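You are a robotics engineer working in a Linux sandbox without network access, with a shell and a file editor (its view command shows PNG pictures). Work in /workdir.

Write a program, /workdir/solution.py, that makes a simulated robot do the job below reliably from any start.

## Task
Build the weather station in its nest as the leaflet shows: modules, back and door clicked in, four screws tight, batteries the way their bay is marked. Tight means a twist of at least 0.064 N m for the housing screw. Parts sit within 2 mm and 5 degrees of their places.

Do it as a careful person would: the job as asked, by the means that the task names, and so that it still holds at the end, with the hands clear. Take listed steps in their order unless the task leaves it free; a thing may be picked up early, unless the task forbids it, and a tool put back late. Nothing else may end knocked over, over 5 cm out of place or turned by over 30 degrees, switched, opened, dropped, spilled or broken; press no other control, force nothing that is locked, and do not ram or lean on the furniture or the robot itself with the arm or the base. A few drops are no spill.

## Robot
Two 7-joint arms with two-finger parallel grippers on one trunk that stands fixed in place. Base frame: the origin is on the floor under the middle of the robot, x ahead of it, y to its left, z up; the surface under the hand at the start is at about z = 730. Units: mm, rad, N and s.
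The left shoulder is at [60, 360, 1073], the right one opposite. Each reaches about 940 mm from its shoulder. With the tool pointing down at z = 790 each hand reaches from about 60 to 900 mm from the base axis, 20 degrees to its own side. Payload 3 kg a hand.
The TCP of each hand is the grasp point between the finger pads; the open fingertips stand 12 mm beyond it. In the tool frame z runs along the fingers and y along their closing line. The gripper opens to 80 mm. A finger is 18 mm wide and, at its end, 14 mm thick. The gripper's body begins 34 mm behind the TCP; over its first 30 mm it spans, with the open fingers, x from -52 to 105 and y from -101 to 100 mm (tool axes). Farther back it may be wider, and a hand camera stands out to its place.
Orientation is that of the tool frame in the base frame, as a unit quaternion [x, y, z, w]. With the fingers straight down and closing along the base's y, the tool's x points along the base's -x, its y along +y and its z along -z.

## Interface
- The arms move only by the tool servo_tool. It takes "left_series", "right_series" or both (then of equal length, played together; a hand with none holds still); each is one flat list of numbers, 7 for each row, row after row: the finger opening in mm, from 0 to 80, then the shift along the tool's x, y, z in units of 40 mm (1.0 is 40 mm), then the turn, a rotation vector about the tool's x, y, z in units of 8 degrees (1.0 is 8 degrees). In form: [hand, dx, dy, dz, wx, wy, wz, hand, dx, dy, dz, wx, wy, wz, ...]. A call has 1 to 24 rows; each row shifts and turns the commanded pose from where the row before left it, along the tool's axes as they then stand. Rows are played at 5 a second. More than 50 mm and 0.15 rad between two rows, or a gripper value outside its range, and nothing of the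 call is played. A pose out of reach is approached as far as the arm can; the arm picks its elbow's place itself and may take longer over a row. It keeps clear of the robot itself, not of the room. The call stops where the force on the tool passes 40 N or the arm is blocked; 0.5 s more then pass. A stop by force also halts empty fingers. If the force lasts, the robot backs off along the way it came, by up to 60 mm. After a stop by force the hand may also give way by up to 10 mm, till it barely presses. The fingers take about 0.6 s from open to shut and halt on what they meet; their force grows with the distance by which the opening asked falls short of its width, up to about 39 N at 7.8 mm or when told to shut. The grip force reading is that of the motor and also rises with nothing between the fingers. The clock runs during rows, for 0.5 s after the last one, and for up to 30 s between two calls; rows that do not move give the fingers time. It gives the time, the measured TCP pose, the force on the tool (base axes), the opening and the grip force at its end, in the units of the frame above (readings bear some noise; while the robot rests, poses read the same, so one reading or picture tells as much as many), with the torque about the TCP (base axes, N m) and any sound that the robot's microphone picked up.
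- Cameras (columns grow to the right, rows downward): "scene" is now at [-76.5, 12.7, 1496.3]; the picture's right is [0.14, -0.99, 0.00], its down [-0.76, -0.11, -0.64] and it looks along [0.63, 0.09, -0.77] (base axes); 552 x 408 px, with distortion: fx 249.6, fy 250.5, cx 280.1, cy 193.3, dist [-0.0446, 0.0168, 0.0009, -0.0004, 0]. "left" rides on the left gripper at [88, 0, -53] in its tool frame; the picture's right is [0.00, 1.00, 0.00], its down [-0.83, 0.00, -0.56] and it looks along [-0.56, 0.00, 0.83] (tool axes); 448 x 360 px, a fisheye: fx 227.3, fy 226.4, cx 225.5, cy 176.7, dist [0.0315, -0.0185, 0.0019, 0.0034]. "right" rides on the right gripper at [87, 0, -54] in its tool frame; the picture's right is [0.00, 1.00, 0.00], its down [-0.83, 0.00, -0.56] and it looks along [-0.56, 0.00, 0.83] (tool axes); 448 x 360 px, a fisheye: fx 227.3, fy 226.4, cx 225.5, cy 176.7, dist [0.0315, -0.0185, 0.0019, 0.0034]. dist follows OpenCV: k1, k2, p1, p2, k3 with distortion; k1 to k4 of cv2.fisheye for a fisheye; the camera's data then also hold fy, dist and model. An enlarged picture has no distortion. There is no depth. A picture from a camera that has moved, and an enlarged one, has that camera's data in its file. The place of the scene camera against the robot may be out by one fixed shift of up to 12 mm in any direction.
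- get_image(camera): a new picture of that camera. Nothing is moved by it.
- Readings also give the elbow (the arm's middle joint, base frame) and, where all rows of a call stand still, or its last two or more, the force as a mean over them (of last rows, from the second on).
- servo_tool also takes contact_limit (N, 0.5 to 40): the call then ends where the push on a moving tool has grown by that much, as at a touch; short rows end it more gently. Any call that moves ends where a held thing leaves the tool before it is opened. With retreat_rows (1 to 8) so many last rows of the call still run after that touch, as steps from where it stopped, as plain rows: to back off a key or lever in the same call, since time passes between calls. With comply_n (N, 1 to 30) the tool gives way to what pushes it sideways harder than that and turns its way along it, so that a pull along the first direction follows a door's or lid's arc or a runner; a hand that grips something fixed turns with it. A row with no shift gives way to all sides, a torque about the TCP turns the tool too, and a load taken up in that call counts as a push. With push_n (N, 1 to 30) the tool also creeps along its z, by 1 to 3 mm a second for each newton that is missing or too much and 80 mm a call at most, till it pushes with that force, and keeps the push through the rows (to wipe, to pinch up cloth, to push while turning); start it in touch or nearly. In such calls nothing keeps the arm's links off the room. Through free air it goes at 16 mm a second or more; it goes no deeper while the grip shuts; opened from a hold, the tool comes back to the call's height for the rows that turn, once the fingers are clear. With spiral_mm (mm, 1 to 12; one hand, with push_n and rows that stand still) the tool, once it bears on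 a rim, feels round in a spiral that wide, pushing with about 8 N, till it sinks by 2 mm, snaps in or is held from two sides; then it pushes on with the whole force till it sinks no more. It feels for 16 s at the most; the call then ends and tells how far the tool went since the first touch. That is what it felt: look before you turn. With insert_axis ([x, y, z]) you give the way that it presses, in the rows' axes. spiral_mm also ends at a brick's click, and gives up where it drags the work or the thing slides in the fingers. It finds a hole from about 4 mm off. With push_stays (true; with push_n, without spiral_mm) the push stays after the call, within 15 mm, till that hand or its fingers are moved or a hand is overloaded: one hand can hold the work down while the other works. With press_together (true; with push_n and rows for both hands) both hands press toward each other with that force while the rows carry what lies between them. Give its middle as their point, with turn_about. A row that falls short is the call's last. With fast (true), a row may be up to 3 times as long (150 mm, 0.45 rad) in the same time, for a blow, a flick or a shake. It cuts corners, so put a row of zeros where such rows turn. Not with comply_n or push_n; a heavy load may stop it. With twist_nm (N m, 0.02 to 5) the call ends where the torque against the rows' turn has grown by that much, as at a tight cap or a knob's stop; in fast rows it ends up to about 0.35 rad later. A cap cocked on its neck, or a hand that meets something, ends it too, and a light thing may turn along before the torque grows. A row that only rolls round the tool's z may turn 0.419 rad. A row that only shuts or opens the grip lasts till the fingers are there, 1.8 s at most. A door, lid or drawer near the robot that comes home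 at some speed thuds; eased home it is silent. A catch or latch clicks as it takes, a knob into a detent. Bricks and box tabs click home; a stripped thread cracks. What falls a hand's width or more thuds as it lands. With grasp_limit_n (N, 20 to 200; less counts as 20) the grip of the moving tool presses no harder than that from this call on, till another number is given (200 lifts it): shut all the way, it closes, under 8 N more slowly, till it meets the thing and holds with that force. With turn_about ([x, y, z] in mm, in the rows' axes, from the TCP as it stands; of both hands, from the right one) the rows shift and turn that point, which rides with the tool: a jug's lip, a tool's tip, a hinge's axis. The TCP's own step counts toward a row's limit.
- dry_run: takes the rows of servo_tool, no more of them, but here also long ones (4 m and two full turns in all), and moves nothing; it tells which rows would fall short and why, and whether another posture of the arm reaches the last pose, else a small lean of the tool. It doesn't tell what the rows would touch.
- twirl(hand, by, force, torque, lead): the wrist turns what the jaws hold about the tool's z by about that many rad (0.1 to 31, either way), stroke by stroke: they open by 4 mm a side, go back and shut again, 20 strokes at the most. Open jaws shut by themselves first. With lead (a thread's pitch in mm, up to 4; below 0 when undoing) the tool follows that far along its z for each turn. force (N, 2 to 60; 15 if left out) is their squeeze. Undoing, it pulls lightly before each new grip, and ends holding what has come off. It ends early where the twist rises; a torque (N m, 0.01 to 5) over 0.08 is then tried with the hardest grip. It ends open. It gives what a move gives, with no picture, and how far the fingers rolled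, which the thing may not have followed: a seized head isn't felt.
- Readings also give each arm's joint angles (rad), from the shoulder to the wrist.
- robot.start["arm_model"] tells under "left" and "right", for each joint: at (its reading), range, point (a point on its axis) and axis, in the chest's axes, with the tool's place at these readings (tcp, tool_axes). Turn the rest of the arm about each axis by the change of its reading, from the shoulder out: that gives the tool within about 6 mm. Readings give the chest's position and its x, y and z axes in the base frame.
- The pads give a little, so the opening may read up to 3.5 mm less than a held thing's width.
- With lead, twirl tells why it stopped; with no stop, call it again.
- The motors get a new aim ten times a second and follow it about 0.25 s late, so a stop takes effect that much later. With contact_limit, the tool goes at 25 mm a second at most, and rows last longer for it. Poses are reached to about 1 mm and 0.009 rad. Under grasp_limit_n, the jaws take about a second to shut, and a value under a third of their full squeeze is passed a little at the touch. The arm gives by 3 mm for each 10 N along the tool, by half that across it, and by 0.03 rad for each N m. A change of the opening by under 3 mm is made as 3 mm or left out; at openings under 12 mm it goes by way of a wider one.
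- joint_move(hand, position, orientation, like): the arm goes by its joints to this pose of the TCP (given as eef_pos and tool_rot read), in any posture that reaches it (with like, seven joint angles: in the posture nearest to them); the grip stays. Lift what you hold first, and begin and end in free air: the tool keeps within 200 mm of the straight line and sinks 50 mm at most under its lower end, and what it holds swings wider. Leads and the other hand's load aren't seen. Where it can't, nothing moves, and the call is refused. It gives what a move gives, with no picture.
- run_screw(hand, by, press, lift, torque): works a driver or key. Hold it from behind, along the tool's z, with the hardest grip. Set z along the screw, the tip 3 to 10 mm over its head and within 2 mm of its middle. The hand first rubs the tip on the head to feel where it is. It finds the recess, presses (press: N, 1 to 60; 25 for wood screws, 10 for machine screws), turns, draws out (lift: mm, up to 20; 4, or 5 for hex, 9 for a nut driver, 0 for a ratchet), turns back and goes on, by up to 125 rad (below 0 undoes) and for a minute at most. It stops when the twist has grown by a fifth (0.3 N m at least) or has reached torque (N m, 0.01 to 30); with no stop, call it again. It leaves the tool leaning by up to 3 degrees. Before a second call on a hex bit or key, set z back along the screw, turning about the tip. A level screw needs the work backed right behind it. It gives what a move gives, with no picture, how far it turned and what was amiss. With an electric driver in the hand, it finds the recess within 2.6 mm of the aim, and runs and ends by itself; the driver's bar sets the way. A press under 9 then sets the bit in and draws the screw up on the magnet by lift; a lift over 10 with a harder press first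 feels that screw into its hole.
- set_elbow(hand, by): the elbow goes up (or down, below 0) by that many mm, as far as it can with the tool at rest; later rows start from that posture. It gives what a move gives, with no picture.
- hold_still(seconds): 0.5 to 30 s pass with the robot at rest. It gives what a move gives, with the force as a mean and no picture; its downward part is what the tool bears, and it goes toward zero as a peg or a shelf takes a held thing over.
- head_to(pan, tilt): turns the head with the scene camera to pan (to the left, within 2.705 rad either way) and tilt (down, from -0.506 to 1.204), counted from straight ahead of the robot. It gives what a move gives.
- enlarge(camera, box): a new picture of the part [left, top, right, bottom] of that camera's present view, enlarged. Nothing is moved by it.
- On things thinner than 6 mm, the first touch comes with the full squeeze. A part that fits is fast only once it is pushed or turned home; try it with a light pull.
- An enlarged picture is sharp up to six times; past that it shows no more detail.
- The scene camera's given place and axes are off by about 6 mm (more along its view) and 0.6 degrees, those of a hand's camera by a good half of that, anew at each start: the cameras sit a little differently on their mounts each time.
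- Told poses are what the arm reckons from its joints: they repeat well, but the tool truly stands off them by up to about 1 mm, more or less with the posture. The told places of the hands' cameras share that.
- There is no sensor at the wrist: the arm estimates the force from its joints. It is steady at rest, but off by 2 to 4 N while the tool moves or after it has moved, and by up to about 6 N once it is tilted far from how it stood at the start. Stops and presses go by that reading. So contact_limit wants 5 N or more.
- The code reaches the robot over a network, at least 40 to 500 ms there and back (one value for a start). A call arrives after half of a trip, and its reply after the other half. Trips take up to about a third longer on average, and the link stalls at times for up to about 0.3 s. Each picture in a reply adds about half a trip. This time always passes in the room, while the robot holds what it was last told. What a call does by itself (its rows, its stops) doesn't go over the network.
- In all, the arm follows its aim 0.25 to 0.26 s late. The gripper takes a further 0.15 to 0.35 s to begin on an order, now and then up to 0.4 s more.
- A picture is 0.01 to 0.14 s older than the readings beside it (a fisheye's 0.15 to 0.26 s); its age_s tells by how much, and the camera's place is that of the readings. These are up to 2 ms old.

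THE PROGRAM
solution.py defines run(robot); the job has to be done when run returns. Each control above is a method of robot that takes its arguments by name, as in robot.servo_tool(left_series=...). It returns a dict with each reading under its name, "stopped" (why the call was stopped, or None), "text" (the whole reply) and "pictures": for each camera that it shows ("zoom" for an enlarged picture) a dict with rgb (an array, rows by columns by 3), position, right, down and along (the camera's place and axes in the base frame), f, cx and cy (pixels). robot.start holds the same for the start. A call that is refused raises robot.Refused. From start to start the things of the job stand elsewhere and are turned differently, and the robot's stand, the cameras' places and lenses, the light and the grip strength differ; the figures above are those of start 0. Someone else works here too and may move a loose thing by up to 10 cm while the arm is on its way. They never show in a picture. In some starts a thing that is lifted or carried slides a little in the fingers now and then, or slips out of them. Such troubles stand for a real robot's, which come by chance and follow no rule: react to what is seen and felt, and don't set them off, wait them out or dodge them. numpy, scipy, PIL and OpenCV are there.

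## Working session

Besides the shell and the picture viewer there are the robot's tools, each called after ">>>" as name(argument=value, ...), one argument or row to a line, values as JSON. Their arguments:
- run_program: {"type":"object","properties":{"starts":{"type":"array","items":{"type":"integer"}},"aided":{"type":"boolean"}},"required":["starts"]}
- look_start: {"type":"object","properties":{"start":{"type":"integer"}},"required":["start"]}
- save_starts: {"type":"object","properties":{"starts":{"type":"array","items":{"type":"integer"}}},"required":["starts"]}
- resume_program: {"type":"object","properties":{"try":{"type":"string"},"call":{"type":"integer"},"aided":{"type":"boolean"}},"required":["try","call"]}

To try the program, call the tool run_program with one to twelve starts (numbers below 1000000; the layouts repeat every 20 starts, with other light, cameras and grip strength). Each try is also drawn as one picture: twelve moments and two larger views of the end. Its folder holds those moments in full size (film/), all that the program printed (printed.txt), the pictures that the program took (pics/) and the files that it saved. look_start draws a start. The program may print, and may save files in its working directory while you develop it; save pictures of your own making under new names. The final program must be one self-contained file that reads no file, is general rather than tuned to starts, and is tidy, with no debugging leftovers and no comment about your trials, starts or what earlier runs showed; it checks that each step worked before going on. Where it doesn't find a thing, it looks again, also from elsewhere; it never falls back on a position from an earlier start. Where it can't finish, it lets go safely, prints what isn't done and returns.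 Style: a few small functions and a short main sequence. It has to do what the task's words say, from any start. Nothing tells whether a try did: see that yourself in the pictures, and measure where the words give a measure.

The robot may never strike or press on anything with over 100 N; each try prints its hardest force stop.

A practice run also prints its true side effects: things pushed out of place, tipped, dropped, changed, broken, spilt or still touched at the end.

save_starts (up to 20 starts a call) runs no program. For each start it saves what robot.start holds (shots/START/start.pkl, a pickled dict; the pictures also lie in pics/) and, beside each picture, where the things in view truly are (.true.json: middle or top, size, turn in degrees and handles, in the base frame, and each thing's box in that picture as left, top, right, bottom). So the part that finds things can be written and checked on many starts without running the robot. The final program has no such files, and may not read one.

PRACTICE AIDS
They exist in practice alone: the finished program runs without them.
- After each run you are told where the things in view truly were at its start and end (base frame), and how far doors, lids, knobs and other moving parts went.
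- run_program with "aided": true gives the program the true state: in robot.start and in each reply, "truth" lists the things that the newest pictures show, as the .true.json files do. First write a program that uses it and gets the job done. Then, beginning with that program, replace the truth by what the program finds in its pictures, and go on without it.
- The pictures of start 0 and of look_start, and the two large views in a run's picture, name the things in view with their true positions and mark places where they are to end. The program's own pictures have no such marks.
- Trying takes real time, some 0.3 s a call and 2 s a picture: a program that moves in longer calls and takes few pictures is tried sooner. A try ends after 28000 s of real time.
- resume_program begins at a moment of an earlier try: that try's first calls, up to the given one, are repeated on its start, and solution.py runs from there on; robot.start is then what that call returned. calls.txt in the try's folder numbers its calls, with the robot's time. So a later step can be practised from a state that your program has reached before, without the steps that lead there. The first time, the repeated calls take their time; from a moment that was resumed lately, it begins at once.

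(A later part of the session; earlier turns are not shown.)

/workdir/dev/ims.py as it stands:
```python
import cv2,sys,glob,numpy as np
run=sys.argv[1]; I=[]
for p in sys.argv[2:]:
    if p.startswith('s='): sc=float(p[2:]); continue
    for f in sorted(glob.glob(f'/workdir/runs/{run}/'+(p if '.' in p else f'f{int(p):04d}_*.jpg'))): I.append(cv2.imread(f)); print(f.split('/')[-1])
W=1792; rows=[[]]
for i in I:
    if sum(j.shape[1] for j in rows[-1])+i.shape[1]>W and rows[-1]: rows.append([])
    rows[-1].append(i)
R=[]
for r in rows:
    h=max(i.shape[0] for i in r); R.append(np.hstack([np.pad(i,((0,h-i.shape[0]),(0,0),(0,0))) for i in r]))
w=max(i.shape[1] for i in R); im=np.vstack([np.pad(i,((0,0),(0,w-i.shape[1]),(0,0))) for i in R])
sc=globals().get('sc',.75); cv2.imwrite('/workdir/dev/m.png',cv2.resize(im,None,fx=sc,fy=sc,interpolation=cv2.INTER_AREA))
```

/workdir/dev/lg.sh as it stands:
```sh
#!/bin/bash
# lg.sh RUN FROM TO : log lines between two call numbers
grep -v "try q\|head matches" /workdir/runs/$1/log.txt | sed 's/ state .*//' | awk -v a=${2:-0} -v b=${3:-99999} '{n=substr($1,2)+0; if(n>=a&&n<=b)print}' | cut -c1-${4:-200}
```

>>> run_program(
  starts=[203,205,207,209,210,211,217,219],
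  aided=true,
)

```text
start 203: the program ran to its end; ended at 1686 s after 1077 calls; force stops 0; side effects: none; picture: runs/052_start203/film.png
truly, at the start (base frame, mm): display glass middle [516.0, 200.0, 747.0], turned -90.0 degrees; backlight panel middle [600.0, 200.0, 747.0], turned -90.0 degrees; speaker middle [638.0, -434.0, 745.0], turned -113.0 degrees; main board middle [718.0, -345.0, 752.0], turned -90.0 degrees; key block middle [592.0, -415.0, 749.0], turned -157.0 degrees; radio module middle [733.0, -68.0, 745.0], turned 61.0 degrees; pressure module middle [443.0, -310.0, 744.0], turned -33.0 degrees; station back housing middle [718.0, 205.0, 750.0], turned -90.0 degrees; housing screw middle [518.0, 51.0, 750.0], turned -90.0 degrees; housing screw middle [518.0, 17.0, 750.0], turned -90.0 degrees; housing screw middle [521.0, -137.0, 741.0], turned -173.0 degrees; housing screw middle [534.0, -98.0, 741.0], turned -123.0 degrees; battery door middle [533.0, -310.0, 749.0], turned -90.0 degrees; black and copper battery middle [504.0, -482.0, 745.0], turned 176.0 degrees; black and copper battery middle [581.0, -304.0, 745.0], turned -76.0 degrees; battery cradle middle [523.0, -415.0, 742.0], turned -90.0 degrees
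truly, at the end (base frame, mm): display glass middle [618.0, -59.0, 750.0], turned -91.0 degrees; backlight panel middle [618.0, -59.0, 753.0], turned -91.0 degrees; speaker middle [617.0, -171.0, 756.0], turned -143.0 degrees; main board middle [618.0, -77.0, 763.0], turned -91.0 degrees; key block middle [618.0, -75.0, 770.0], turned -91.0 degrees; radio module middle [617.0, -105.0, 766.0], turned -90.0 degrees; station back housing middle [618.0, -74.0, 768.0], turned -90.0 degrees; housing screw middle [542.0, 22.0, 741.0], turned -107.0 degrees; housing screw middle [468.0, 102.0, 746.0], turned -75.0 degrees; housing screw middle [645.0, -170.0, 780.0], turned 11.0 degrees; housing screw middle [589.0, -170.0, 778.0], turned -124.0 degrees; battery door middle [533.0, -310.0, 749.0], turned -90.0 degrees; black and copper battery middle [504.0, -482.0, 745.0], turned 176.0 degrees; black and copper battery middle [581.0, -304.0, 745.0], turned -76.0 degrees; battery cradle middle [523.0, -415.0, 742.0], turned -90.0 degrees; cover rest middle [533.0, -310.0, 742.0], turned -90.0 degrees
#786 k9 Trying again: the screw is not home.
#882 k9 Trying again: the screw does not go in.
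#956 k9 Trying again: the screw has slid in the fingers.
#959 k9 Trying again: the right hand was stopped: stopped in row 14 (right hand): the held thing left the tool; the commanded pose is now the measured one.
#1007 k9 Trying again: the fingers have no room at the screw.
#1031 k9 Trying again: the fingers have no room at the screw.
#1055 k9 Trying again: the fingers have no room at the screw.
#1075 k9 Trying again: the fingers have no room at the screw.
#1075 k9 Stopped, because it went wrong again and again. Not done: the screws; the batteries and the door.
#1077 k9 real 1676 s, cpu 95 s, sim 1686 s

start 205: the program ran to its end; ended at 1130 s after 727 calls; force stops 0; side effects: none; picture: runs/052_start205/film.png
truly, at the start (base frame, mm): display glass middle [566.0, 200.0, 747.0], turned -90.0 degrees; backlight panel middle [650.0, 200.0, 747.0], turned -90.0 degrees; speaker middle [701.0, -419.0, 745.0], turned 100.0 degrees; main board middle [768.0, -345.0, 752.0], turned -90.0 degrees; key block middle [673.0, -375.0, 749.0], turned -90.0 degrees; radio module middle [806.0, -80.0, 745.0], turned -81.0 degrees; pressure module middle [629.0, -497.0, 736.0], turned -70.0 degrees; station back housing middle [830.0, 264.0, 748.0], turned 176.0 degrees; battery door middle [583.0, -310.0, 749.0], turned -90.0 degrees; black and copper battery middle [633.0, -320.0, 745.0], turned -115.0 degrees; black and copper battery middle [524.0, -315.0, 745.0], turned 122.0 degrees; screw rack middle [568.0, 0.0, 743.0], turned 0.0 degrees; battery cradle middle [573.0, -415.0, 742.0], turned -90.0 degrees; glass rest middle [608.0, 200.0, 742.0], turned -90.0 degrees; cover rest middle [583.0, -310.0, 742.0], turned -90.0 degrees; cross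 screwdriver middle [518.0, -160.0, 753.0], turned -90.0 degrees
truly, at the end (base frame, mm): display glass middle [668.0, -60.0, 750.0], turned -90.0 degrees; backlight panel middle [668.0, -60.0, 753.0], turned -89.0 degrees; speaker middle [669.0, -172.0, 756.0], turned 66.0 degrees; main board middle [668.0, -78.0, 763.0], turned -89.0 degrees; key block middle [669.0, -77.0, 770.0], turned -89.0 degrees; radio module middle [669.0, -106.0, 766.0], turned -90.0 degrees; pressure module middle [629.0, -497.0, 736.0], turned -70.0 degrees; station back housing middle [830.0, 264.0, 748.0], turned 176.0 degrees; battery door middle [583.0, -310.0, 749.0], turned -90.0 degrees; black and copper battery middle [633.0, -320.0, 745.0], turned -115.0 degrees; black and copper battery middle [524.0, -315.0, 745.0], turned 122.0 degrees; battery cradle middle [573.0, -415.0, 742.0], turned -90.0 degrees; cover rest middle [583.0, -310.0, 742.0], turned -90.0 degrees; blue plug middle [724.0, -550.0, 736.0], turned 0.0 degrees; spacer middle [734.0, 500.0, 743.0], turned -90.0 degrees; shield roof middle [745.0, 398.0, 738.0], turned -90.0 degrees
#370 k4 Trying again: the key block is no longer where it was.
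#543 k6 Trying again: the fingers have no room at the pressure module.
#569 k6 Trying again: the fingers have no room at the pressure module.
#595 k6 Trying again: the fingers have no room at the pressure module.
#621 k6 Trying again: the fingers have no room at the pressure module.
#647 k6 Trying again: the fingers have no room at the pressure module.
#673 k6 Trying again: the fingers have no room at the pressure module.
#699 k6 Trying again: the fingers have no room at the pressure module.
#725 k6 Trying again: the fingers have no room at the pressure module.
#725 k6 Stopped, because it went wrong again and again. Not done: the inner parts and the back; the screws; the batteries and the door.
#727 k6 real 903 s, cpu 53 s, sim 1130 s

start 207: the program ran to its end; ended at 2026 s after 1165 calls; force stops 0; side effects: none; picture: runs/052_start207/film.png
truly, at the start (base frame, mm): display glass middle [516.0, 350.0, 747.0], turned -90.0 degrees; backlight panel middle [600.0, 350.0, 747.0], turned -90.0 degrees; speaker middle [623.0, -285.0, 745.0], turned -90.0 degrees; main board middle [718.0, -195.0, 752.0], turned -90.0 degrees; key block middle [623.0, -225.0, 749.0], turned -90.0 degrees; radio module middle [762.0, 93.0, 745.0], turned -33.0 degrees; pressure module middle [772.0, -27.0, 744.0], turned 145.0 degrees; station back housing middle [718.0, 355.0, 750.0], turned -90.0 degrees; housing screw middle [534.0, 15.0, 741.0], turned -140.0 degrees; housing screw middle [514.0, 59.0, 741.0], turned -99.0 degrees; housing screw middle [506.0, 11.0, 741.0], turned 174.0 degrees; housing screw middle [543.0, 142.0, 741.0], turned 167.0 degrees; battery door middle [533.0, -160.0, 749.0], turned -90.0 degrees; black and copper battery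 middle [455.0, -287.0, 745.0], turned 121.0 degrees; black and copper battery middle [445.0, -218.0, 745.0], turned 9.0 degrees; cover rest middle [533.0, -160.0, 742.0], turned -90.0 degrees
truly, at the end (base frame, mm): display glass middle [618.0, 89.0, 750.0], turned -91.0 degrees; backlight panel middle [618.0, 89.0, 753.0], turned -90.0 degrees; speaker middle [618.0, -23.0, 756.0], turned -152.0 degrees; main board middle [618.0, 72.0, 763.0], turned -90.0 degrees; key block middle [618.0, 73.0, 770.0], turned -90.0 degrees; radio module middle [617.0, 44.0, 766.0], turned -90.0 degrees; pressure module middle [617.0, 16.0, 765.0], turned 90.0 degrees; station back housing middle [618.0, 74.0, 768.0], turned -91.0 degrees; housing screw middle [506.0, 11.0, 741.0], turned 174.0 degrees; housing screw middle [543.0, 142.0, 741.0], turned 167.0 degrees; battery door middle [533.0, -160.0, 749.0], turned -90.0 degrees; black and copper battery middle [455.0, -287.0, 745.0], turned 121.0 degrees; black and copper battery middle [445.0, -218.0, 745.0], turned 9.0 degrees; glass rest middle [558.0, 350.0, 742.0], turned -90.0 degrees; battery cradle middle [523.0, -265.0, 742.0], turned -90.0 degrees; shield roof middle [695.0, 548.0, 738.0], turned -90.0 degrees
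#750 k8 Trying again: the fingers have no room at the screw.
#770 k8 Trying again: the fingers have no room at the screw.
#791 k8 Trying again: the fingers have no room at the screw.
#811 k8 Trying again: the fingers have no room at the screw.
#835 k8 Trying again: the fingers have no room at the screw.
#1007 k10 Trying again: the fingers have no room at the screw.
#1028 k10 Trying again: the fingers have no room at the screw.
#1055 k10 Trying again: the fingers have no room at the screw.
#1076 k10 Trying again: the fingers have no room at the screw.
#1097 k10 Trying again: the fingers have no room at the screw.
#1118 k10 Trying again: the fingers have no room at the screw.
#1143 k10 Trying again: the fingers have no room at the screw.
#1163 k10 Trying again: the fingers have no room at the screw.
#1163 k10 Stopped, because it went wrong again and again. Not done: the screws; the batteries and the door.
#1165 k10 real 1732 s, cpu 97 s, sim 2026 s

start 209: the program ran to its end; ended at 1984 s after 1125 calls; force stops 0; side effects: none; picture: runs/052_start209/film.png
truly, at the start (base frame, mm): display glass middle [466.0, 200.0, 747.0], turned -90.0 degrees; backlight panel middle [550.0, 200.0, 747.0], turned -90.0 degrees; speaker middle [590.0, -437.0, 745.0], turned 44.0 degrees; main board middle [668.0, -345.0, 752.0], turned -90.0 degrees; key block middle [573.0, -375.0, 749.0], turned -90.0 degrees; radio module middle [639.0, -243.0, 745.0], turned 51.0 degrees; pressure module middle [702.0, -70.0, 744.0], turned -157.0 degrees; station back housing middle [668.0, 205.0, 750.0], turned -90.0 degrees; housing screw middle [470.0, -82.0, 741.0], turned -68.0 degrees; housing screw middle [479.0, -137.0, 741.0], turned -100.0 degrees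; battery door middle [483.0, -310.0, 749.0], turned -90.0 degrees; black and copper battery middle [417.0, -324.0, 745.0], turned 68.0 degrees; black and copper battery middle [411.0, -402.0, 745.0], turned -148.0 degrees; cover rest middle [483.0, -310.0, 742.0], turned -90.0 degrees; screw rack middle [468.0, 0.0, 743.0], turned 0.0 degrees; battery cradle middle [473.0, -415.0, 742.0], turned -90.0 degrees
truly, at the end (base frame, mm): display glass middle [569.0, -60.0, 750.0], turned -90.0 degrees; backlight panel middle [569.0, -61.0, 753.0], turned -90.0 degrees; speaker middle [569.0, -172.0, 756.0], turned 17.0 degrees; main board middle [569.0, -79.0, 763.0], turned -90.0 degrees; key block middle [569.0, -78.0, 770.0], turned -90.0 degrees; radio module middle [569.0, -107.0, 766.0], turned -90.0 degrees; pressure module middle [569.0, -135.0, 765.0], turned -90.0 degrees; station back housing middle [569.0, -75.0, 768.0], turned -90.0 degrees; housing screw middle [551.0, 31.0, 780.0], turned 89.0 degrees; housing screw middle [495.0, -57.0, 741.0], turned -118.0 degrees; battery door middle [483.0, -310.0, 749.0], turned -90.0 degrees; black and copper battery middle [417.0, -324.0, 745.0], turned 68.0 degrees; black and copper battery middle [411.0, -402.0, 745.0], turned -148.0 degrees; battery cradle middle [473.0, -415.0, 742.0], turned -90.0 degrees; cover rest middle [483.0, -310.0, 742.0], turned -90.0 degrees; blue plug middle [624.0, -550.0, 736.0], turned 0.0 degrees
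#653 k8 Trying again: the fingers have no room at the screw.
#968 k11 Trying again: the fingers have no room at the screw.
#993 k11 Trying again: the fingers have no room at the screw.
#1013 k11 Trying again: the fingers have no room at the screw.
#1033 k11 Trying again: the fingers have no room at the screw.
#1058 k11 Trying again: the fingers have no room at the screw.
#1078 k11 Trying again: the fingers have no room at the screw.
#1098 k11 Trying again: the fingers have no room at the screw.
#1123 k11 Trying again: the fingers have no room at the screw.
#1123 k11 Stopped, because it went wrong again and again. Not done: the screws; the batteries and the door.
#1125 k11 real 2046 s, cpu 103 s, sim 1984 s

start 210: the program ran to its end; ended at 6465 s after 2076 calls; force stops 0; side effects: none; picture: runs/052_start210/film.png
truly, at the start (base frame, mm): display glass middle [516.0, 200.0, 747.0], turned -90.0 degrees; backlight panel middle [600.0, 200.0, 747.0], turned -90.0 degrees; speaker middle [638.0, -421.0, 745.0], turned 41.0 degrees; main board middle [718.0, -345.0, 752.0], turned -90.0 degrees; key block middle [623.0, -375.0, 749.0], turned -90.0 degrees; radio module middle [640.0, -478.0, 745.0], turned 89.0 degrees; pressure module middle [735.0, -178.0, 744.0], turned -56.0 degrees; station back housing middle [718.0, 205.0, 750.0], turned -90.0 degrees; battery door middle [533.0, -310.0, 749.0], turned -90.0 degrees; black and copper battery middle [455.0, -294.0, 745.0], turned 8.0 degrees; black and copper battery middle [583.0, -474.0, 745.0], turned 163.0 degrees; screw rack middle [518.0, 0.0, 743.0], turned 0.0 degrees; cover rest middle [533.0, -310.0, 742.0], turned -90.0 degrees; battery cradle middle [523.0, -415.0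, 742.0], turned -90.0 degrees; glass rest middle [558.0, 200.0, 742.0], turned -90.0 degrees; station front housing middle [618.0, -75.0, 761.0], turned -90.0 degrees
truly, at the end (base frame, mm): display glass middle [621.0, -61.0, 750.0], turned -90.0 degrees; backlight panel middle [621.0, -61.0, 753.0], turned -91.0 degrees; speaker middle [620.0, -173.0, 756.0], turned 12.0 degrees; main board middle [621.0, -79.0, 763.0], turned -91.0 degrees; key block middle [621.0, -78.0, 770.0], turned -91.0 degrees; radio module middle [620.0, -107.0, 766.0], turned -90.0 degrees; pressure module middle [620.0, -135.0, 765.0], turned -1.0 degrees; station back housing middle [620.0, -76.0, 768.0], turned -90.0 degrees; housing screw middle [639.0, 30.0, 776.0], turned -95.0 degrees; housing screw middle [591.0, -172.0, 776.0], turned -87.0 degrees; housing screw middle [603.0, 30.0, 776.0], turned 147.0 degrees; housing screw middle [647.0, -172.0, 778.0], turned -152.0 degrees; battery door middle [533.0, -310.0, 749.0], turned -90.0 degrees; black and copper battery middle [455.0, -294.0, 745.0], turned 8.0 degrees; black and copper battery middle [583.0, -474.0, 745.0], turned 163.0 degrees; battery cradle middle [523.0, -415.0, 742.0], turned -90.0 degrees
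#446 k5 Trying again: the fingers have no room at the radio module.
#1022 k10 Trying again: the screw does not go in.
#1367 k12 Trying again: the screwdriver has slid in the fingers.
#2075 k12 Stopped, because 3 screws are not tight. Not done: the screws; the batteries and the door.
#2076 k12 real 7763 s, cpu 122 s, sim 6465 s

start 211: the program ran to its end; ended at 536 s after 351 calls; force stops 0; side effects: none; picture: runs/052_start211/film.png
truly, at the start (base frame, mm): display glass middle [516.0, 350.0, 747.0], turned -90.0 degrees; backlight panel middle [600.0, 350.0, 747.0], turned -90.0 degrees; speaker middle [561.0, -217.0, 745.0], turned 8.0 degrees; main board middle [718.0, -195.0, 752.0], turned -90.0 degrees; key block middle [642.0, -266.0, 749.0], turned -128.0 degrees; radio module middle [443.0, -173.0, 745.0], turned 69.0 degrees; pressure module middle [531.0, -105.0, 744.0], turned -27.0 degrees; station back housing middle [718.0, 355.0, 750.0], turned -90.0 degrees; battery door middle [533.0, -160.0, 749.0], turned -90.0 degrees; black and copper battery middle [554.0, -348.0, 742.0], turned 61.0 degrees; black and copper battery middle [700.0, -307.0, 745.0], turned 67.0 degrees; screw rack middle [518.0, 150.0, 743.0], turned 0.0 degrees; glass rest middle [558.0, 350.0, 742.0], turned -90.0 degrees; station front housing middle [618.0, 75.0, 761.0], turned -90.0 degrees; assembly nest middle [618.0, 75.0, 746.0], turned -90.0 degrees; light blue kit board middle [598.0, 75.0, 734.0], turned -90.0 degrees
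truly, at the end (base frame, mm): display glass middle [516.0, 350.0, 747.0], turned -90.0 degrees; backlight panel middle [600.0, 350.0, 747.0], turned -90.0 degrees; speaker middle [561.0, -217.0, 745.0], turned 8.0 degrees; main board middle [718.0, -195.0, 752.0], turned -90.0 degrees; key block middle [642.0, -266.0, 749.0], turned -128.0 degrees; radio module middle [443.0, -173.0, 745.0], turned 69.0 degrees; pressure module middle [531.0, -105.0, 744.0], turned -27.0 degrees; station back housing middle [718.0, 355.0, 750.0], turned -90.0 degrees; housing screw middle [535.0, 17.0, 741.0], turned -150.0 degrees; housing screw middle [518.0, 167.0, 750.0], turned -90.0 degrees; housing screw middle [543.0, 83.0, 741.0], turned -150.0 degrees; housing screw middle [517.0, 52.0, 741.0], turned 174.0 degrees; battery door middle [533.0, -160.0, 749.0], turned -90.0 degrees; black and copper battery middle [554.0, -349.0, 742.0], turned 61.0 degrees; black and copper battery middle [700.0, -307.0, 745.0], turned 67.0 degrees; glass rest middle [558.0, 350.0, 742.0], turned -90.0 degrees
#48 k0 Trying again: it is not to be seen.
#91 k0 Trying again: it is not to be seen.
#134 k0 Trying again: it is not to be seen.
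#177 k0 Trying again: it is not to be seen.
#220 k0 Trying again: it is not to be seen.
#264 k0 Trying again: it is not to be seen.
#307 k0 Trying again: it is not to be seen.
#350 k0 Trying again: it is not to be seen.
#350 k0 Stopped, because it went wrong again and again. Not done: finding the station; the inner parts and the back; the screws; the batteries and the door.
#351 k0 real 399 s, cpu 10 s, sim 536 s

start 217: the program ran to its end; ended at 537 s after 370 calls; force stops 0; side effects: none; picture: runs/052_start217/film.png
truly, at the start (base frame, mm): display glass middle [516.0, 400.0, 747.0], turned -90.0 degrees; backlight panel middle [600.0, 400.0, 747.0], turned -90.0 degrees; speaker middle [623.0, -235.0, 745.0], turned -90.0 degrees; main board middle [718.0, -145.0, 752.0], turned -90.0 degrees; key block middle [603.0, -191.0, 749.0], turned -126.0 degrees; radio module middle [724.0, 158.0, 745.0], turned 54.0 degrees; pressure module middle [547.0, -29.0, 744.0], turned -121.0 degrees; station back housing middle [718.0, 405.0, 750.0], turned -90.0 degrees; housing screw middle [516.0, 54.0, 741.0], turned -67.0 degrees; housing screw middle [544.0, 207.0, 741.0], turned -92.0 degrees; battery door middle [533.0, -110.0, 749.0], turned -90.0 degrees; black and copper battery middle [466.0, -246.0, 745.0], turned 132.0 degrees; black and copper battery middle [465.0, -142.0, 745.0], turned 109.0 degrees; glass rest middle [558.0, 400.0, 742.0], turned -90.0 degrees; screw rack middle [518.0, 200.0, 743.0], turned 0.0 degrees; cover rest middle [533.0, -110.0, 742.0], turned -90.0 degrees
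truly, at the end (base frame, mm): display glass middle [553.0, 264.0, 747.0], turned -89.0 degrees; backlight panel middle [601.0, 400.0, 747.0], turned -89.0 degrees; speaker middle [623.0, -235.0, 745.0], turned -90.0 degrees; main board middle [718.0, -145.0, 752.0], turned -90.0 degrees; key block middle [603.0, -191.0, 749.0], turned -126.0 degrees; radio module middle [724.0, 158.0, 745.0], turned 54.0 degrees; pressure module middle [547.0, -29.0, 744.0], turned -121.0 degrees; station back housing middle [718.0, 405.0, 750.0], turned -90.0 degrees; housing screw middle [516.0, 54.0, 741.0], turned -67.0 degrees; battery door middle [533.0, -110.0, 749.0], turned -90.0 degrees; black and copper battery middle [466.0, -246.0, 745.0], turned 132.0 degrees; black and copper battery middle [465.0, -142.0, 745.0], turned 109.0 degrees; glass rest middle [558.0, 400.0, 742.0], turned -90.0 degrees; shield roof middle [695.0, 598.0, 738.0], turned -90.0 degrees; battery cradle middle [523.0, -215.0, 742.0], turned -90.0 degrees; blue plug middle [674.0, -350.0, 736.0], turned 0.0 degrees
#130 k0 Trying again: the left hand was stopped: stopped in row 6 (left hand): the held thing left the tool; the commanded pose is now the measured one.
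#164 k0 Trying again: the fingers have no room at the display glass.
#198 k0 Trying again: the fingers have no room at the display glass.
#232 k0 Trying again: the fingers have no room at the display glass.
#266 k0 Trying again: the fingers have no room at the display glass.
#300 k0 Trying again: the fingers have no room at the display glass.
#334 k0 Trying again: the fingers have no room at the display glass.
#368 k0 Trying again: the fingers have no room at the display glass.
#368 k0 Stopped, because it went wrong again and again. Not done: the inner parts and the back; the screws; the batteries and the door.
#370 k0 real 412 s, cpu 22 s, sim 537 s

start 219: the program ran to its end; ended at 8405 s after 2735 calls; force stops 1, the hardest at 44 N; side effects: none; picture: runs/052_start219/film.png
truly, at the start (base frame, mm): display glass middle [516.0, 250.0, 747.0], turned -90.0 degrees; backlight panel middle [600.0, 250.0, 747.0], turned -90.0 degrees; speaker middle [623.0, -385.0, 745.0], turned -90.0 degrees; main board middle [718.0, -295.0, 752.0], turned -90.0 degrees; key block middle [594.0, -324.0, 749.0], turned -148.0 degrees; radio module middle [763.0, 64.0, 745.0], turned -79.0 degrees; pressure module middle [423.0, -405.0, 744.0], turned 159.0 degrees; station back housing middle [718.0, 255.0, 750.0], turned -90.0 degrees; housing screw middle [535.0, -97.0, 741.0], turned -179.0 degrees; housing screw middle [521.0, -131.0, 741.0], turned 28.0 degrees; battery door middle [533.0, -260.0, 749.0], turned -90.0 degrees; black and copper battery middle [743.0, -182.0, 745.0], turned 78.0 degrees; black and copper battery middle [458.0, -279.0, 745.0], turned 31.0 degrees; screw rack middle [518.0, 50.0, 743.0], turned 0.0 degrees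; battery cradle middle [523.0, -365.0, 742.0], turned -90.0 degrees; glass rest middle [558.0, 250.0, 742.0], turned -90.0 degrees
truly, at the end (base frame, mm): display glass middle [619.0, -10.0, 750.0], turned -90.0 degrees; backlight panel middle [619.0, -10.0, 753.0], turned -90.0 degrees; speaker middle [619.0, -122.0, 756.0], turned -119.0 degrees; main board middle [619.0, -28.0, 763.0], turned -90.0 degrees; key block middle [619.0, -27.0, 770.0], turned -90.0 degrees; radio module middle [619.0, -56.0, 766.0], turned -89.0 degrees; pressure module middle [619.0, -84.0, 765.0], turned -89.0 degrees; station back housing middle [619.0, -25.0, 768.0], turned -90.0 degrees; housing screw middle [647.0, -121.0, 779.0], turned 155.0 degrees; housing screw middle [591.0, -121.0, 778.0], turned -82.0 degrees; battery door middle [533.0, -260.0, 749.0], turned -90.0 degrees; black and copper battery middle [743.0, -182.0, 745.0], turned 78.0 degrees; black and copper battery middle [458.0, -279.0, 745.0], turned 31.0 degrees; battery cradle middle [523.0, -365.0, 742.0], turned -90.0 degrees; blue plug middle [674.0, -500.0, 736.0], turned 0.0 degrees; cover rest middle [533.0, -260.0, 742.0], turned -90.0 degrees
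#386 k4 Trying again: the key block has slid in the fingers.
#730 k8 Trying again: the screw is no longer where it was.
#826 k9 Trying again: the fingers have no room at the screw.
#934 k10 Trying again: the fingers have no room at the screw.
#1055 k11 Trying again: the left hand was stopped: stopped in row 2 (left hand): the held thing left the tool; the commanded pose is now the measured one.
#1104 k11 Trying again: the fingers have no room at the screw.
#1448 k12 Trying again: the screwdriver has slid in the fingers.
#1512 k12 Trying again: the right hand was stopped: stopped in row 4 (right hand): the held thing left the tool; the commanded pose is now the measured one.
#1682 k12 Trying again: the screwdriver has slid in the fingers.
#1854 k12 Trying again: the screwdriver has slid in the fingers.
#1996 k12 Trying again: the screwdriver has slid in the fingers.
#2539 k12 Trying again: the screwdriver has slid in the fingers.
#2734 k12 Stopped, because 2 screws are not tight. Not done: the screws; the batteries and the door.
#2735 k12 real 10009 s, cpu 164 s, sim 8405 s
```

```bash
cd /workdir && grep -v "try q\|matches\|POSTURE" runs/052_start210/log.txt | sed 's/ state .*//' | awk '/MOUNT 8/{c=1} /MOUNT 10/{c=0} c>=1' | grep -v "fit check\|locate" | cut -c1-200 | head -42
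```

```text
#699 805s MOUNT 8 screw
#716 826s   identify right SCREW s0.41 q0.78 [ 525.4 -202.6  739. ] lean[-74.4  30. ] yaw158.0 TRUE d=[ 0.3  0.7 -0.7] yaw-169.0 tilt80
#721 837s  TAKE screw pass right pitch 0 placer left twist 5 stretch 419
#728 850s   fit take SCREW q0.55 moved [-0.6  0.   0.7] [-0.3  0.1 -1.1] [ 524.6 -202.5  739.7] lean[-74.1  31.5] yaw156.9 TRUE d=[-0.3  0.7  0.1] yaw-169.0 tilt80
#736 858s   lower right left 0.2 err [ 0.2 -0.   0.2] [0.3 0.  0.2] [ 524.1 -204.4  750.4] lean[0.3 0. ] yaw67 F [-1.2, 0.0, 1.7]
#737 859s   gripped right screw pass w 1.6 slip [0.1 0.  0.2] [-0.   0.7  0. ]
#739 860s     slip [0.1 0.  0.2] [-0.   0.7  0. ] w 1.6 TRUE d=[ 0.2  0.1 -0.1] yaw-170.0 tilt79
#750 878s   lower left left 0.5 err [-0.   0.1  0.5] [0. 0. 0.] [450.4   0.4 956.7] lean[0.2 0. ] yaw-90 F [-1.9, 2.0, 2.2]
#751 879s   gripped left screw fit w 6.2 slip [-0.1  0.   0.5] [0.  0.1 0. ]
#757 890s     slip [-0.   0.2  0.5] [-0.1  1.  -0. ] w 6.2 TRUE d=[0.1 0.7 0.7] yaw-122.0 tilt2
#765 898s   lower left left 1.9 err [-0.1 -0.3  2. ] [ 0.   0.  -0.2] [ 590.2 -170.2  797.2] lean[-1.1  0.1] yaw-90 F [-0.2, 1.8, 3.5]
#768 902s   lower left left 0.0 err [ 0.7 -0.4  0. ] [ 0.   0.2 -0. ] [ 591.2 -170.6  793.2] lean[-0.   0.2] yaw-90 F [-0.9, 1.1, 4.1]
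#769 973s     twirl left  [590.5, -170.4, 792.4] F [-0.2, 1.7, 1.6] fingers rolled: 13.073 | strokes: 9
#771 975s   lower left left 0.5 err [-0.  -0.3  0.5] [-0.1 -0.3  0.1] [ 590.5 -170.5  793.7] lean[-0.1 -0.3] yaw-137 F [0.5, 1.8, 0.3]
#772 1042s     twirl left  [589.7, -170.8, 792.4] F [0.4, 1.3, 1.5] fingers rolled: 12.95 | strokes: 8
#774 1044s   lower left left 0.6 err [-0.4 -0.3  0.6] [-0. -0. -0.] [ 590.1 -170.5  793.8] lean[0. 0.] yaw120 F [-0.5, 1.1, 1.3]
#775 1109s     twirl left  [590.0, -170.7, 792.6] F [0.8, 0.5, 0.8] fingers rolled: 8.552 | strokes: 9
#777 1111s   lower left left -0.3 err [-0.1  0.1 -0.3] [ 0.2 -0.3 -0. ] [ 590.4 -170.1  792.9] lean[ 0.2 -0.3] yaw-130 F [-1.2, 1.0, 1.5]
#778 1128s     twirl left  [590.2, -171.2, 792.3] F [-1.8, 1.2, 1.3] fingers rolled: 1.449 | strokes: 3 | stopped: the twist at the wrist rose to the torque asked for
#785 1138s   fit offset_from_seat SCREW_HEAD q0.55 moved [-0.6 -0.3 -0.3] [ 0.  -0.  -0.1] [ 590.  -170.4  768.1] lean[-0.1 -0. ] yaw0.1 TRUE d=[-0.  -0.4  6. ] yaw-87.0 tilt0
#785 1138s MOUNT 9 screw
#803 1161s   identify right SCREW s0.41 q0.62 [ 533.4 -109.1  737.7] lean[-60.4  51.4] yaw139.6 TRUE d=[-0.5 -0.1 -1.8] yaw-71.0 tilt80
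#808 1172s  TAKE screw pass right pitch 0 placer left twist 23 stretch 461
#815 1186s   fit take SCREW q0.54 moved [ 0.6 -0.1  2.3] [-0.1  0.1 -1.2] [ 533.9 -109.2  740. ] lean[-59.4  52.7] yaw138.4 TRUE d=[ 0.1 -0.3  0.5] yaw-71.0 tilt80
#823 1194s   lower right left 0.0 err [-0.8  0.1  0. ] [ 0.  -0.1 -0.1] [ 531.8 -110.5  750.4] lean[ 0.  -0.1] yaw48 F [-1.5, -0.7, 2.0]
#824 1195s   gripped right screw pass w 1.6 slip [-0.2  0.   0. ] [-0.  -0.4  0. ]
#826 1196s     slip [-0.2  0.   0. ] [-0.  -0.4  0. ] w 1.6 TRUE d=[-0.7 -2.3  1. ] yaw-46.0 tilt85
#837 1215s   lower left left 0.4 err [0.1 0.5 0.4] [-0.3  0.1  0.3] [450.9   0.3 956.4] lean[-0.3  0.2] yaw-89 F [-0.6, 1.1, 1.5]
#838 1216s   gripped left screw fit w 5.9 slip [-0.3  0.   0.4] [0.  0.3 0. ]
#844 1227s     slip [-0.3  0.1 -0.4] [-0.  -3.1  0. ] w 5.9 TRUE d=[-0.  -1.6 -0.7] yaw-36.0 tilt6
#852 1237s   lower left left 4.8 err [-0.3  0.   3.3] [-0.2  0.   0.3] [ 645.7 -170.3  797.6] lean[2.7 0.1] yaw-90 F [-0.2, 1.4, 2.8]
#855 1241s   lower left left -0.2 err [-0.4 -0.1 -0.2] [ 0.2  0.  -0.2] [ 645.7 -170.2  792.9] lean[0.2 0. ] yaw-90 F [-1.9, 0.5, 2.1]
#856 1307s     twirl left  [645.3, -170.7, 792.6] F [-0.7, 1.2, 0.8] fingers rolled: 15.202 | strokes: 8
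#858 1308s   lower left left -0.5 err [ 0.3  0.5 -0.5] [-0.  -0.3  0. ] [ 646.4 -169.6  792.6] lean[-0.  -0.3] yaw119 F [-1.1, 1.7, 1.8]
#859 1354s     twirl left  [644.9, -170.8, 792.4] F [-1.6, 1.9, 2.9] fingers rolled: 4.189 | strokes: 7 | stopped: the arm has no room for the strokes
#866 1365s   fit offset_from_seat SCREW_HEAD q0.57 moved [-1.  -0.2  1.9] [-0.1  0.1  0.2] [ 645.2 -170.4  770.3] lean[-0.3  0.1] yaw0.0 TRUE d=[ 0.2 -0.3  6.2] yaw-118.0 tilt0
```

```bash
cd /workdir && dev/lg.sh 052_start210 1150 1480 250 | grep -v "matches\|POSTURE\|fit check" | awk '/DRIVER|screwdriver/{c=1} c' | head -48
```

```text
#1208 2426s   identify right DRIVER s0.30 q0.52 [ 466.2 -261.4  743.7] lean[-86.5   0.3] yaw179.5 TRUE d=[-1.4  0.4 -3.1] yaw-90.0 tilt0
#1208 2426s  TAKE screwdriver pass right pitch 0 placer left twist 16 stretch 394
#1217 2438s   fit take DRIVER q0.56 moved [ 0.5  0.5 -0.4] [-0.1  0.3 -0.2] [ 466.3 -260.9  743.5] lean[-86.6   0.7] yaw179.5 TRUE d=[-0.9  0.9 -3.4] yaw-90.0 tilt0
#1232 2454s   lower right left 0.2 err [-0.   0.4  0.2] [-0.  0. -0.] [ 467.3 -134.8  751.1] lean[ 0. -0.] yaw90 F [-1.1, 1.2, -1.6]
#1233 2455s   gripped right screwdriver pass w 28.1 slip [0.2 0.  0.3] [ 0.  0. -0.]
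#1235 2456s     slip [ 0.4 -0.3  0.4] [ 0.   0.6 -0.1] w 28.1 TRUE d=[-0.3  0.4 -3.3] yaw-90.0 tilt0
#1246 2474s   lower left left 0.3 err [-0.2 -0.1  0.3] [ 0.1  0.1 -0.2] [449.5   0.2 979.6] lean[0.1 0.2] yaw-90 F [-0.1, 1.8, 2.3]
#1247 2476s   gripped left screwdriver fit w 32.9 slip [-0.1  0.   0.1] [ 0.  -0.1  0. ]
#1255 2489s   fit locate BACK q0.81 moved [ 0.6 -0.6 -0. ] [0.1 0.  0.6] [618.4 -74.4 756. ] lean[ 0.1 -0. ] yaw0.2 TRUE d=[0.4 0.6 0. ] yaw-90.0 tilt0
#1257 2491s     slip [ 1.8 -0.1 -0.5] [-0.3 -1.6 -0. ] w 32.9 TRUE d=[0.3 2.9 1.8] yaw-91.0 tilt87
#1260 2495s   lower left left -0.3 err [ 0.   0.5 -0.3] [ 0.3 -0.3 -0. ] [ 590.9 -172.7  962.4] lean[ 2.  -0.1] yaw-90 F [-1.5, 1.6, -0.6]
#1261 2558s     run_screw left  [589.0, -171.4, 955.9] F [-1.0, 1.6, 1.0] turned: 0.0 | stopped: the bit has found no recess
#1266 2562s   fit locate BACK q0.86 moved [-0.3  0.3  0.9] [ 0.  -0.   0.1] [618.1 -74.1 756.9] lean[ 0.2 -0. ] yaw0.4 TRUE d=[0.1 0.9 0.9] yaw-90.0 tilt0
#1268 2564s     slip [ 2.1 -0.  -0.7] [-0.3 -1.5 -0.1] w 32.9 TRUE d=[0.2 1.9 2.5] yaw-95.0 tilt90
#1271 2568s   lower left left 0.3 err [-0.2 -0.2  0.3] [ 0.2  0.  -0.1] [ 590.5 -173.6  963.6] lean[1.9 0.3] yaw-90 F [0.2, 0.7, 0.3]
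#1272 2631s     run_screw left  [586.7, -171.6, 955.9] F [0.3, 0.0, 1.5] turned: 0.0 | stopped: the bit has found no recess
#1277 2635s   fit locate BACK q0.82 moved [ 0.4  0.1 -0.2] [ 0.1  0.  -0.2] [618.5 -74.  756.7] lean[ 0.3 -0. ] yaw0.2 TRUE d=[0.5 0.9 0.7] yaw-90.0 tilt0
#1279 2638s     slip [ 2.2 -0.  -0.7] [-0.3 -1.3 -0.1] w 32.9 TRUE d=[0.3 2.3 2.4] yaw-130.0 tilt89
#1282 2641s   lower left left -0.7 err [-1.4  0.6 -0.7] [-0.  -0.4  0.2] [ 589.4 -173.   962.2] lean[ 1.5 -0.1] yaw-90 F [-0.2, 1.4, 0.9]
#1283 2704s     run_screw left  [587.6, -168.8, 955.9] F [-1.3, 1.9, 1.4] turned: 0.0 | stopped: the bit has found no recess
#1288 2708s   fit locate BACK q0.84 moved [-0.2 -0.1  0.3] [ 0.1 -0.   0.2] [618.3 -74.1 757. ] lean[ 0.4 -0.1] yaw0.4 TRUE d=[0.3 0.9 1. ] yaw-90.0 tilt0
#1290 2711s     slip [ 2.2 -0.  -0.7] [-0.3 -1.  -0.1] w 32.9 TRUE d=[0.2 2.7 2.9] yaw-152.0 tilt90
#1293 2714s   lower left left -0.3 err [ 0.3  0.3 -0.3] [0.1 0.1 0.1] [ 591.2 -173.7  962.8] lean[1.5 0.3] yaw-90 F [-1.5, 1.4, 1.8]
#1294 2777s     run_screw left  [589.0, -168.2, 955.8] F [-0.3, 2.8, 2.1] turned: 0.0 | stopped: the bit has found no recess
#1299 2781s   fit locate BACK q0.87 moved [-0.1 -0.3 -0.5] [-0.   0.   0.1] [618.2 -74.4 756.5] lean[ 0.4 -0. ] yaw0.5 TRUE d=[0.2 0.6 0.5] yaw-90.0 tilt0
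#1301 2784s     slip [ 2.2  0.  -0.7] [-0.2 -0.8 -0.1] w 32.7 TRUE d=[-1.   2.6  2.1] yaw-56.0 tilt89
#1304 2787s   lower left left 0.6 err [-0.5  0.7  0.6] [-0.4  0.1 -0.2] [ 646.5 -173.1  963.2] lean[0.7 0.2] yaw-90 F [-0.2, -0.2, 1.7]
#1305 2850s     run_screw left  [642.1, -163.8, 956.1] F [-1.4, 0.9, 3.0] turned: 0.0 | stopped: the bit has found no recess
#1310 2854s   fit locate BACK q0.90 moved [ 0.2 -0.  -0.1] [ 0.   0.  -0.2] [618.4 -74.4 756.4] lean[0.4 0. ] yaw0.3 TRUE d=[0.4 0.6 0.4] yaw-90.0 tilt0
#1312 2856s     slip [ 1.6 -0.1 -0.6] [-0.4  0.1 -0.2] w 32.7 TRUE d=[-0.  -0.5  1.7] yaw95.0 tilt93
#1315 2860s   lower left left -0.6 err [-0.4 -0.6 -0.6] [ 0.1 -0.1 -0.2] [ 646.7 -173.8  962. ] lean[0.3 0.3] yaw-90 F [0.5, 1.8, 1.1]
#1316 2922s     run_screw left  [640.3, -166.4, 955.7] F [0.0, 0.9, 3.3] turned: 0.0 | stopped: the bit has found no recess
#1321 2927s   fit locate BACK q0.91 moved [0.2 0.2 1. ] [ 0.1  0.  -0.1] [618.6 -74.2 757.4] lean[0.5 0. ] yaw0.2 TRUE d=[-0.4  0.7  1.4] yaw-90.0 tilt0
#1323 2929s     slip [ 1.3 -0.  -0.5] [-0.5  0.7 -0.2] w 32.7 TRUE d=[ 0.4 -1.   1.6] yaw108.0 tilt92
#1326 2933s   lower left left 0.2 err [-1.8 -1.5  0.2] [-0.1 -0.2  0.1] [ 645.4 -174.5  963.8] lean[-0.3  0.3] yaw-90 F [-0.4, 2.6, 1.6]
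#1327 2996s     run_screw left  [644.7, -168.7, 955.8] F [-0.5, 0.1, 2.3] turned: 0.0 | stopped: the bit has found no recess
#1332 3001s   fit locate BACK q0.87 moved [ 0.2 -0.1 -0.9] [0. 0. 0.] [618.8 -74.3 756.5] lean[0.5 0.1] yaw0.2 TRUE d=[-0.2  0.6  0.5] yaw-90.0 tilt0
#1334 3003s     slip [ 1.4  0.1 -0.6] [-0.4  1.  -0.2] w 32.4 TRUE d=[ 1.2 -1.4  2.3] yaw107.0 tilt92
#1337 3006s   lower left left -0.5 err [-0.3 -0.3 -0.5] [ 0.  -0.  -0.1] [ 647.1 -173.5  962. ] lean[-0.5  0.5] yaw-90 F [-0.1, 0.4, 1.4]
#1338 3069s     run_screw left  [643.8, -165.6, 955.5] F [-0.8, 0.4, 2.3] turned: 0.0 | stopped: the bit has found no recess
#1343 3074s   fit locate BACK q0.67 moved [-0.1 -0.  -1.5] [-0.   0.  -0.2] [618.7 -74.3 755.1] lean[0.5 0.1] yaw-0.0 TRUE d=[ 0.7  0.6 -0.9] yaw-90.0 tilt0
#1345 3076s     slip [0.9 0.1 0.2] [-0.3  1.8 -0.2] w 32.4 TRUE d=[ 0.4 -1.6  1.2] yaw121.0 tilt92
#1348 3080s   lower left left 0.4 err [-0.1 -0.4  0.4] [ 0.2  0.  -0.1] [600.9  29.  964. ] lean[-1.1  0.4] yaw-90 F [0.0, 1.3, 1.0]
#1349 3142s     run_screw left  [597.8, 52.1, 921.8] F [-1.7, 0.8, -0.3] turned: 0.0 | stopped: the bit has found no recess
#1354 3147s   fit locate BACK q0.66 moved [-0.7  0.1  0. ] [0.  0.  0.2] [618.  -74.2 755.1] lean[0.5 0.1] yaw0.2 TRUE d=[ 0.   0.7 -0.9] yaw-90.0 tilt0
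#1356 3149s     slip [4.9 0.1 2. ] [-0.3 -1.8 -0.2] w 32.4 TRUE d=[ 0.9 -5.1 -1.2] yaw110.0 tilt95
#1359 3153s   lower left left -0.4 err [-0.   0.6 -0.4] [-0.1  0.1 -0.1] [600.   25.2 964.9] lean[2.2 0.6] yaw-90 F [-0.1, 1.6, 1.6]
#1360 3222s     run_screw left  [599.1, 56.0, 918.6] F [-0.4, 0.4, 0.3] turned: 0.698
```

```bash
cd /workdir && python3 dev/ims.py 052_start210 1217 1235 1257 1301 1323 1345
```

```text
f1217_take_DRIVER.jpg
f1235_check_load_DRIVER.jpg
f1257_check_load_DRIVER.jpg
f1301_check_load_DRIVER.jpg
f1323_check_load_DRIVER.jpg
f1345_check_load_DRIVER.jpg
```

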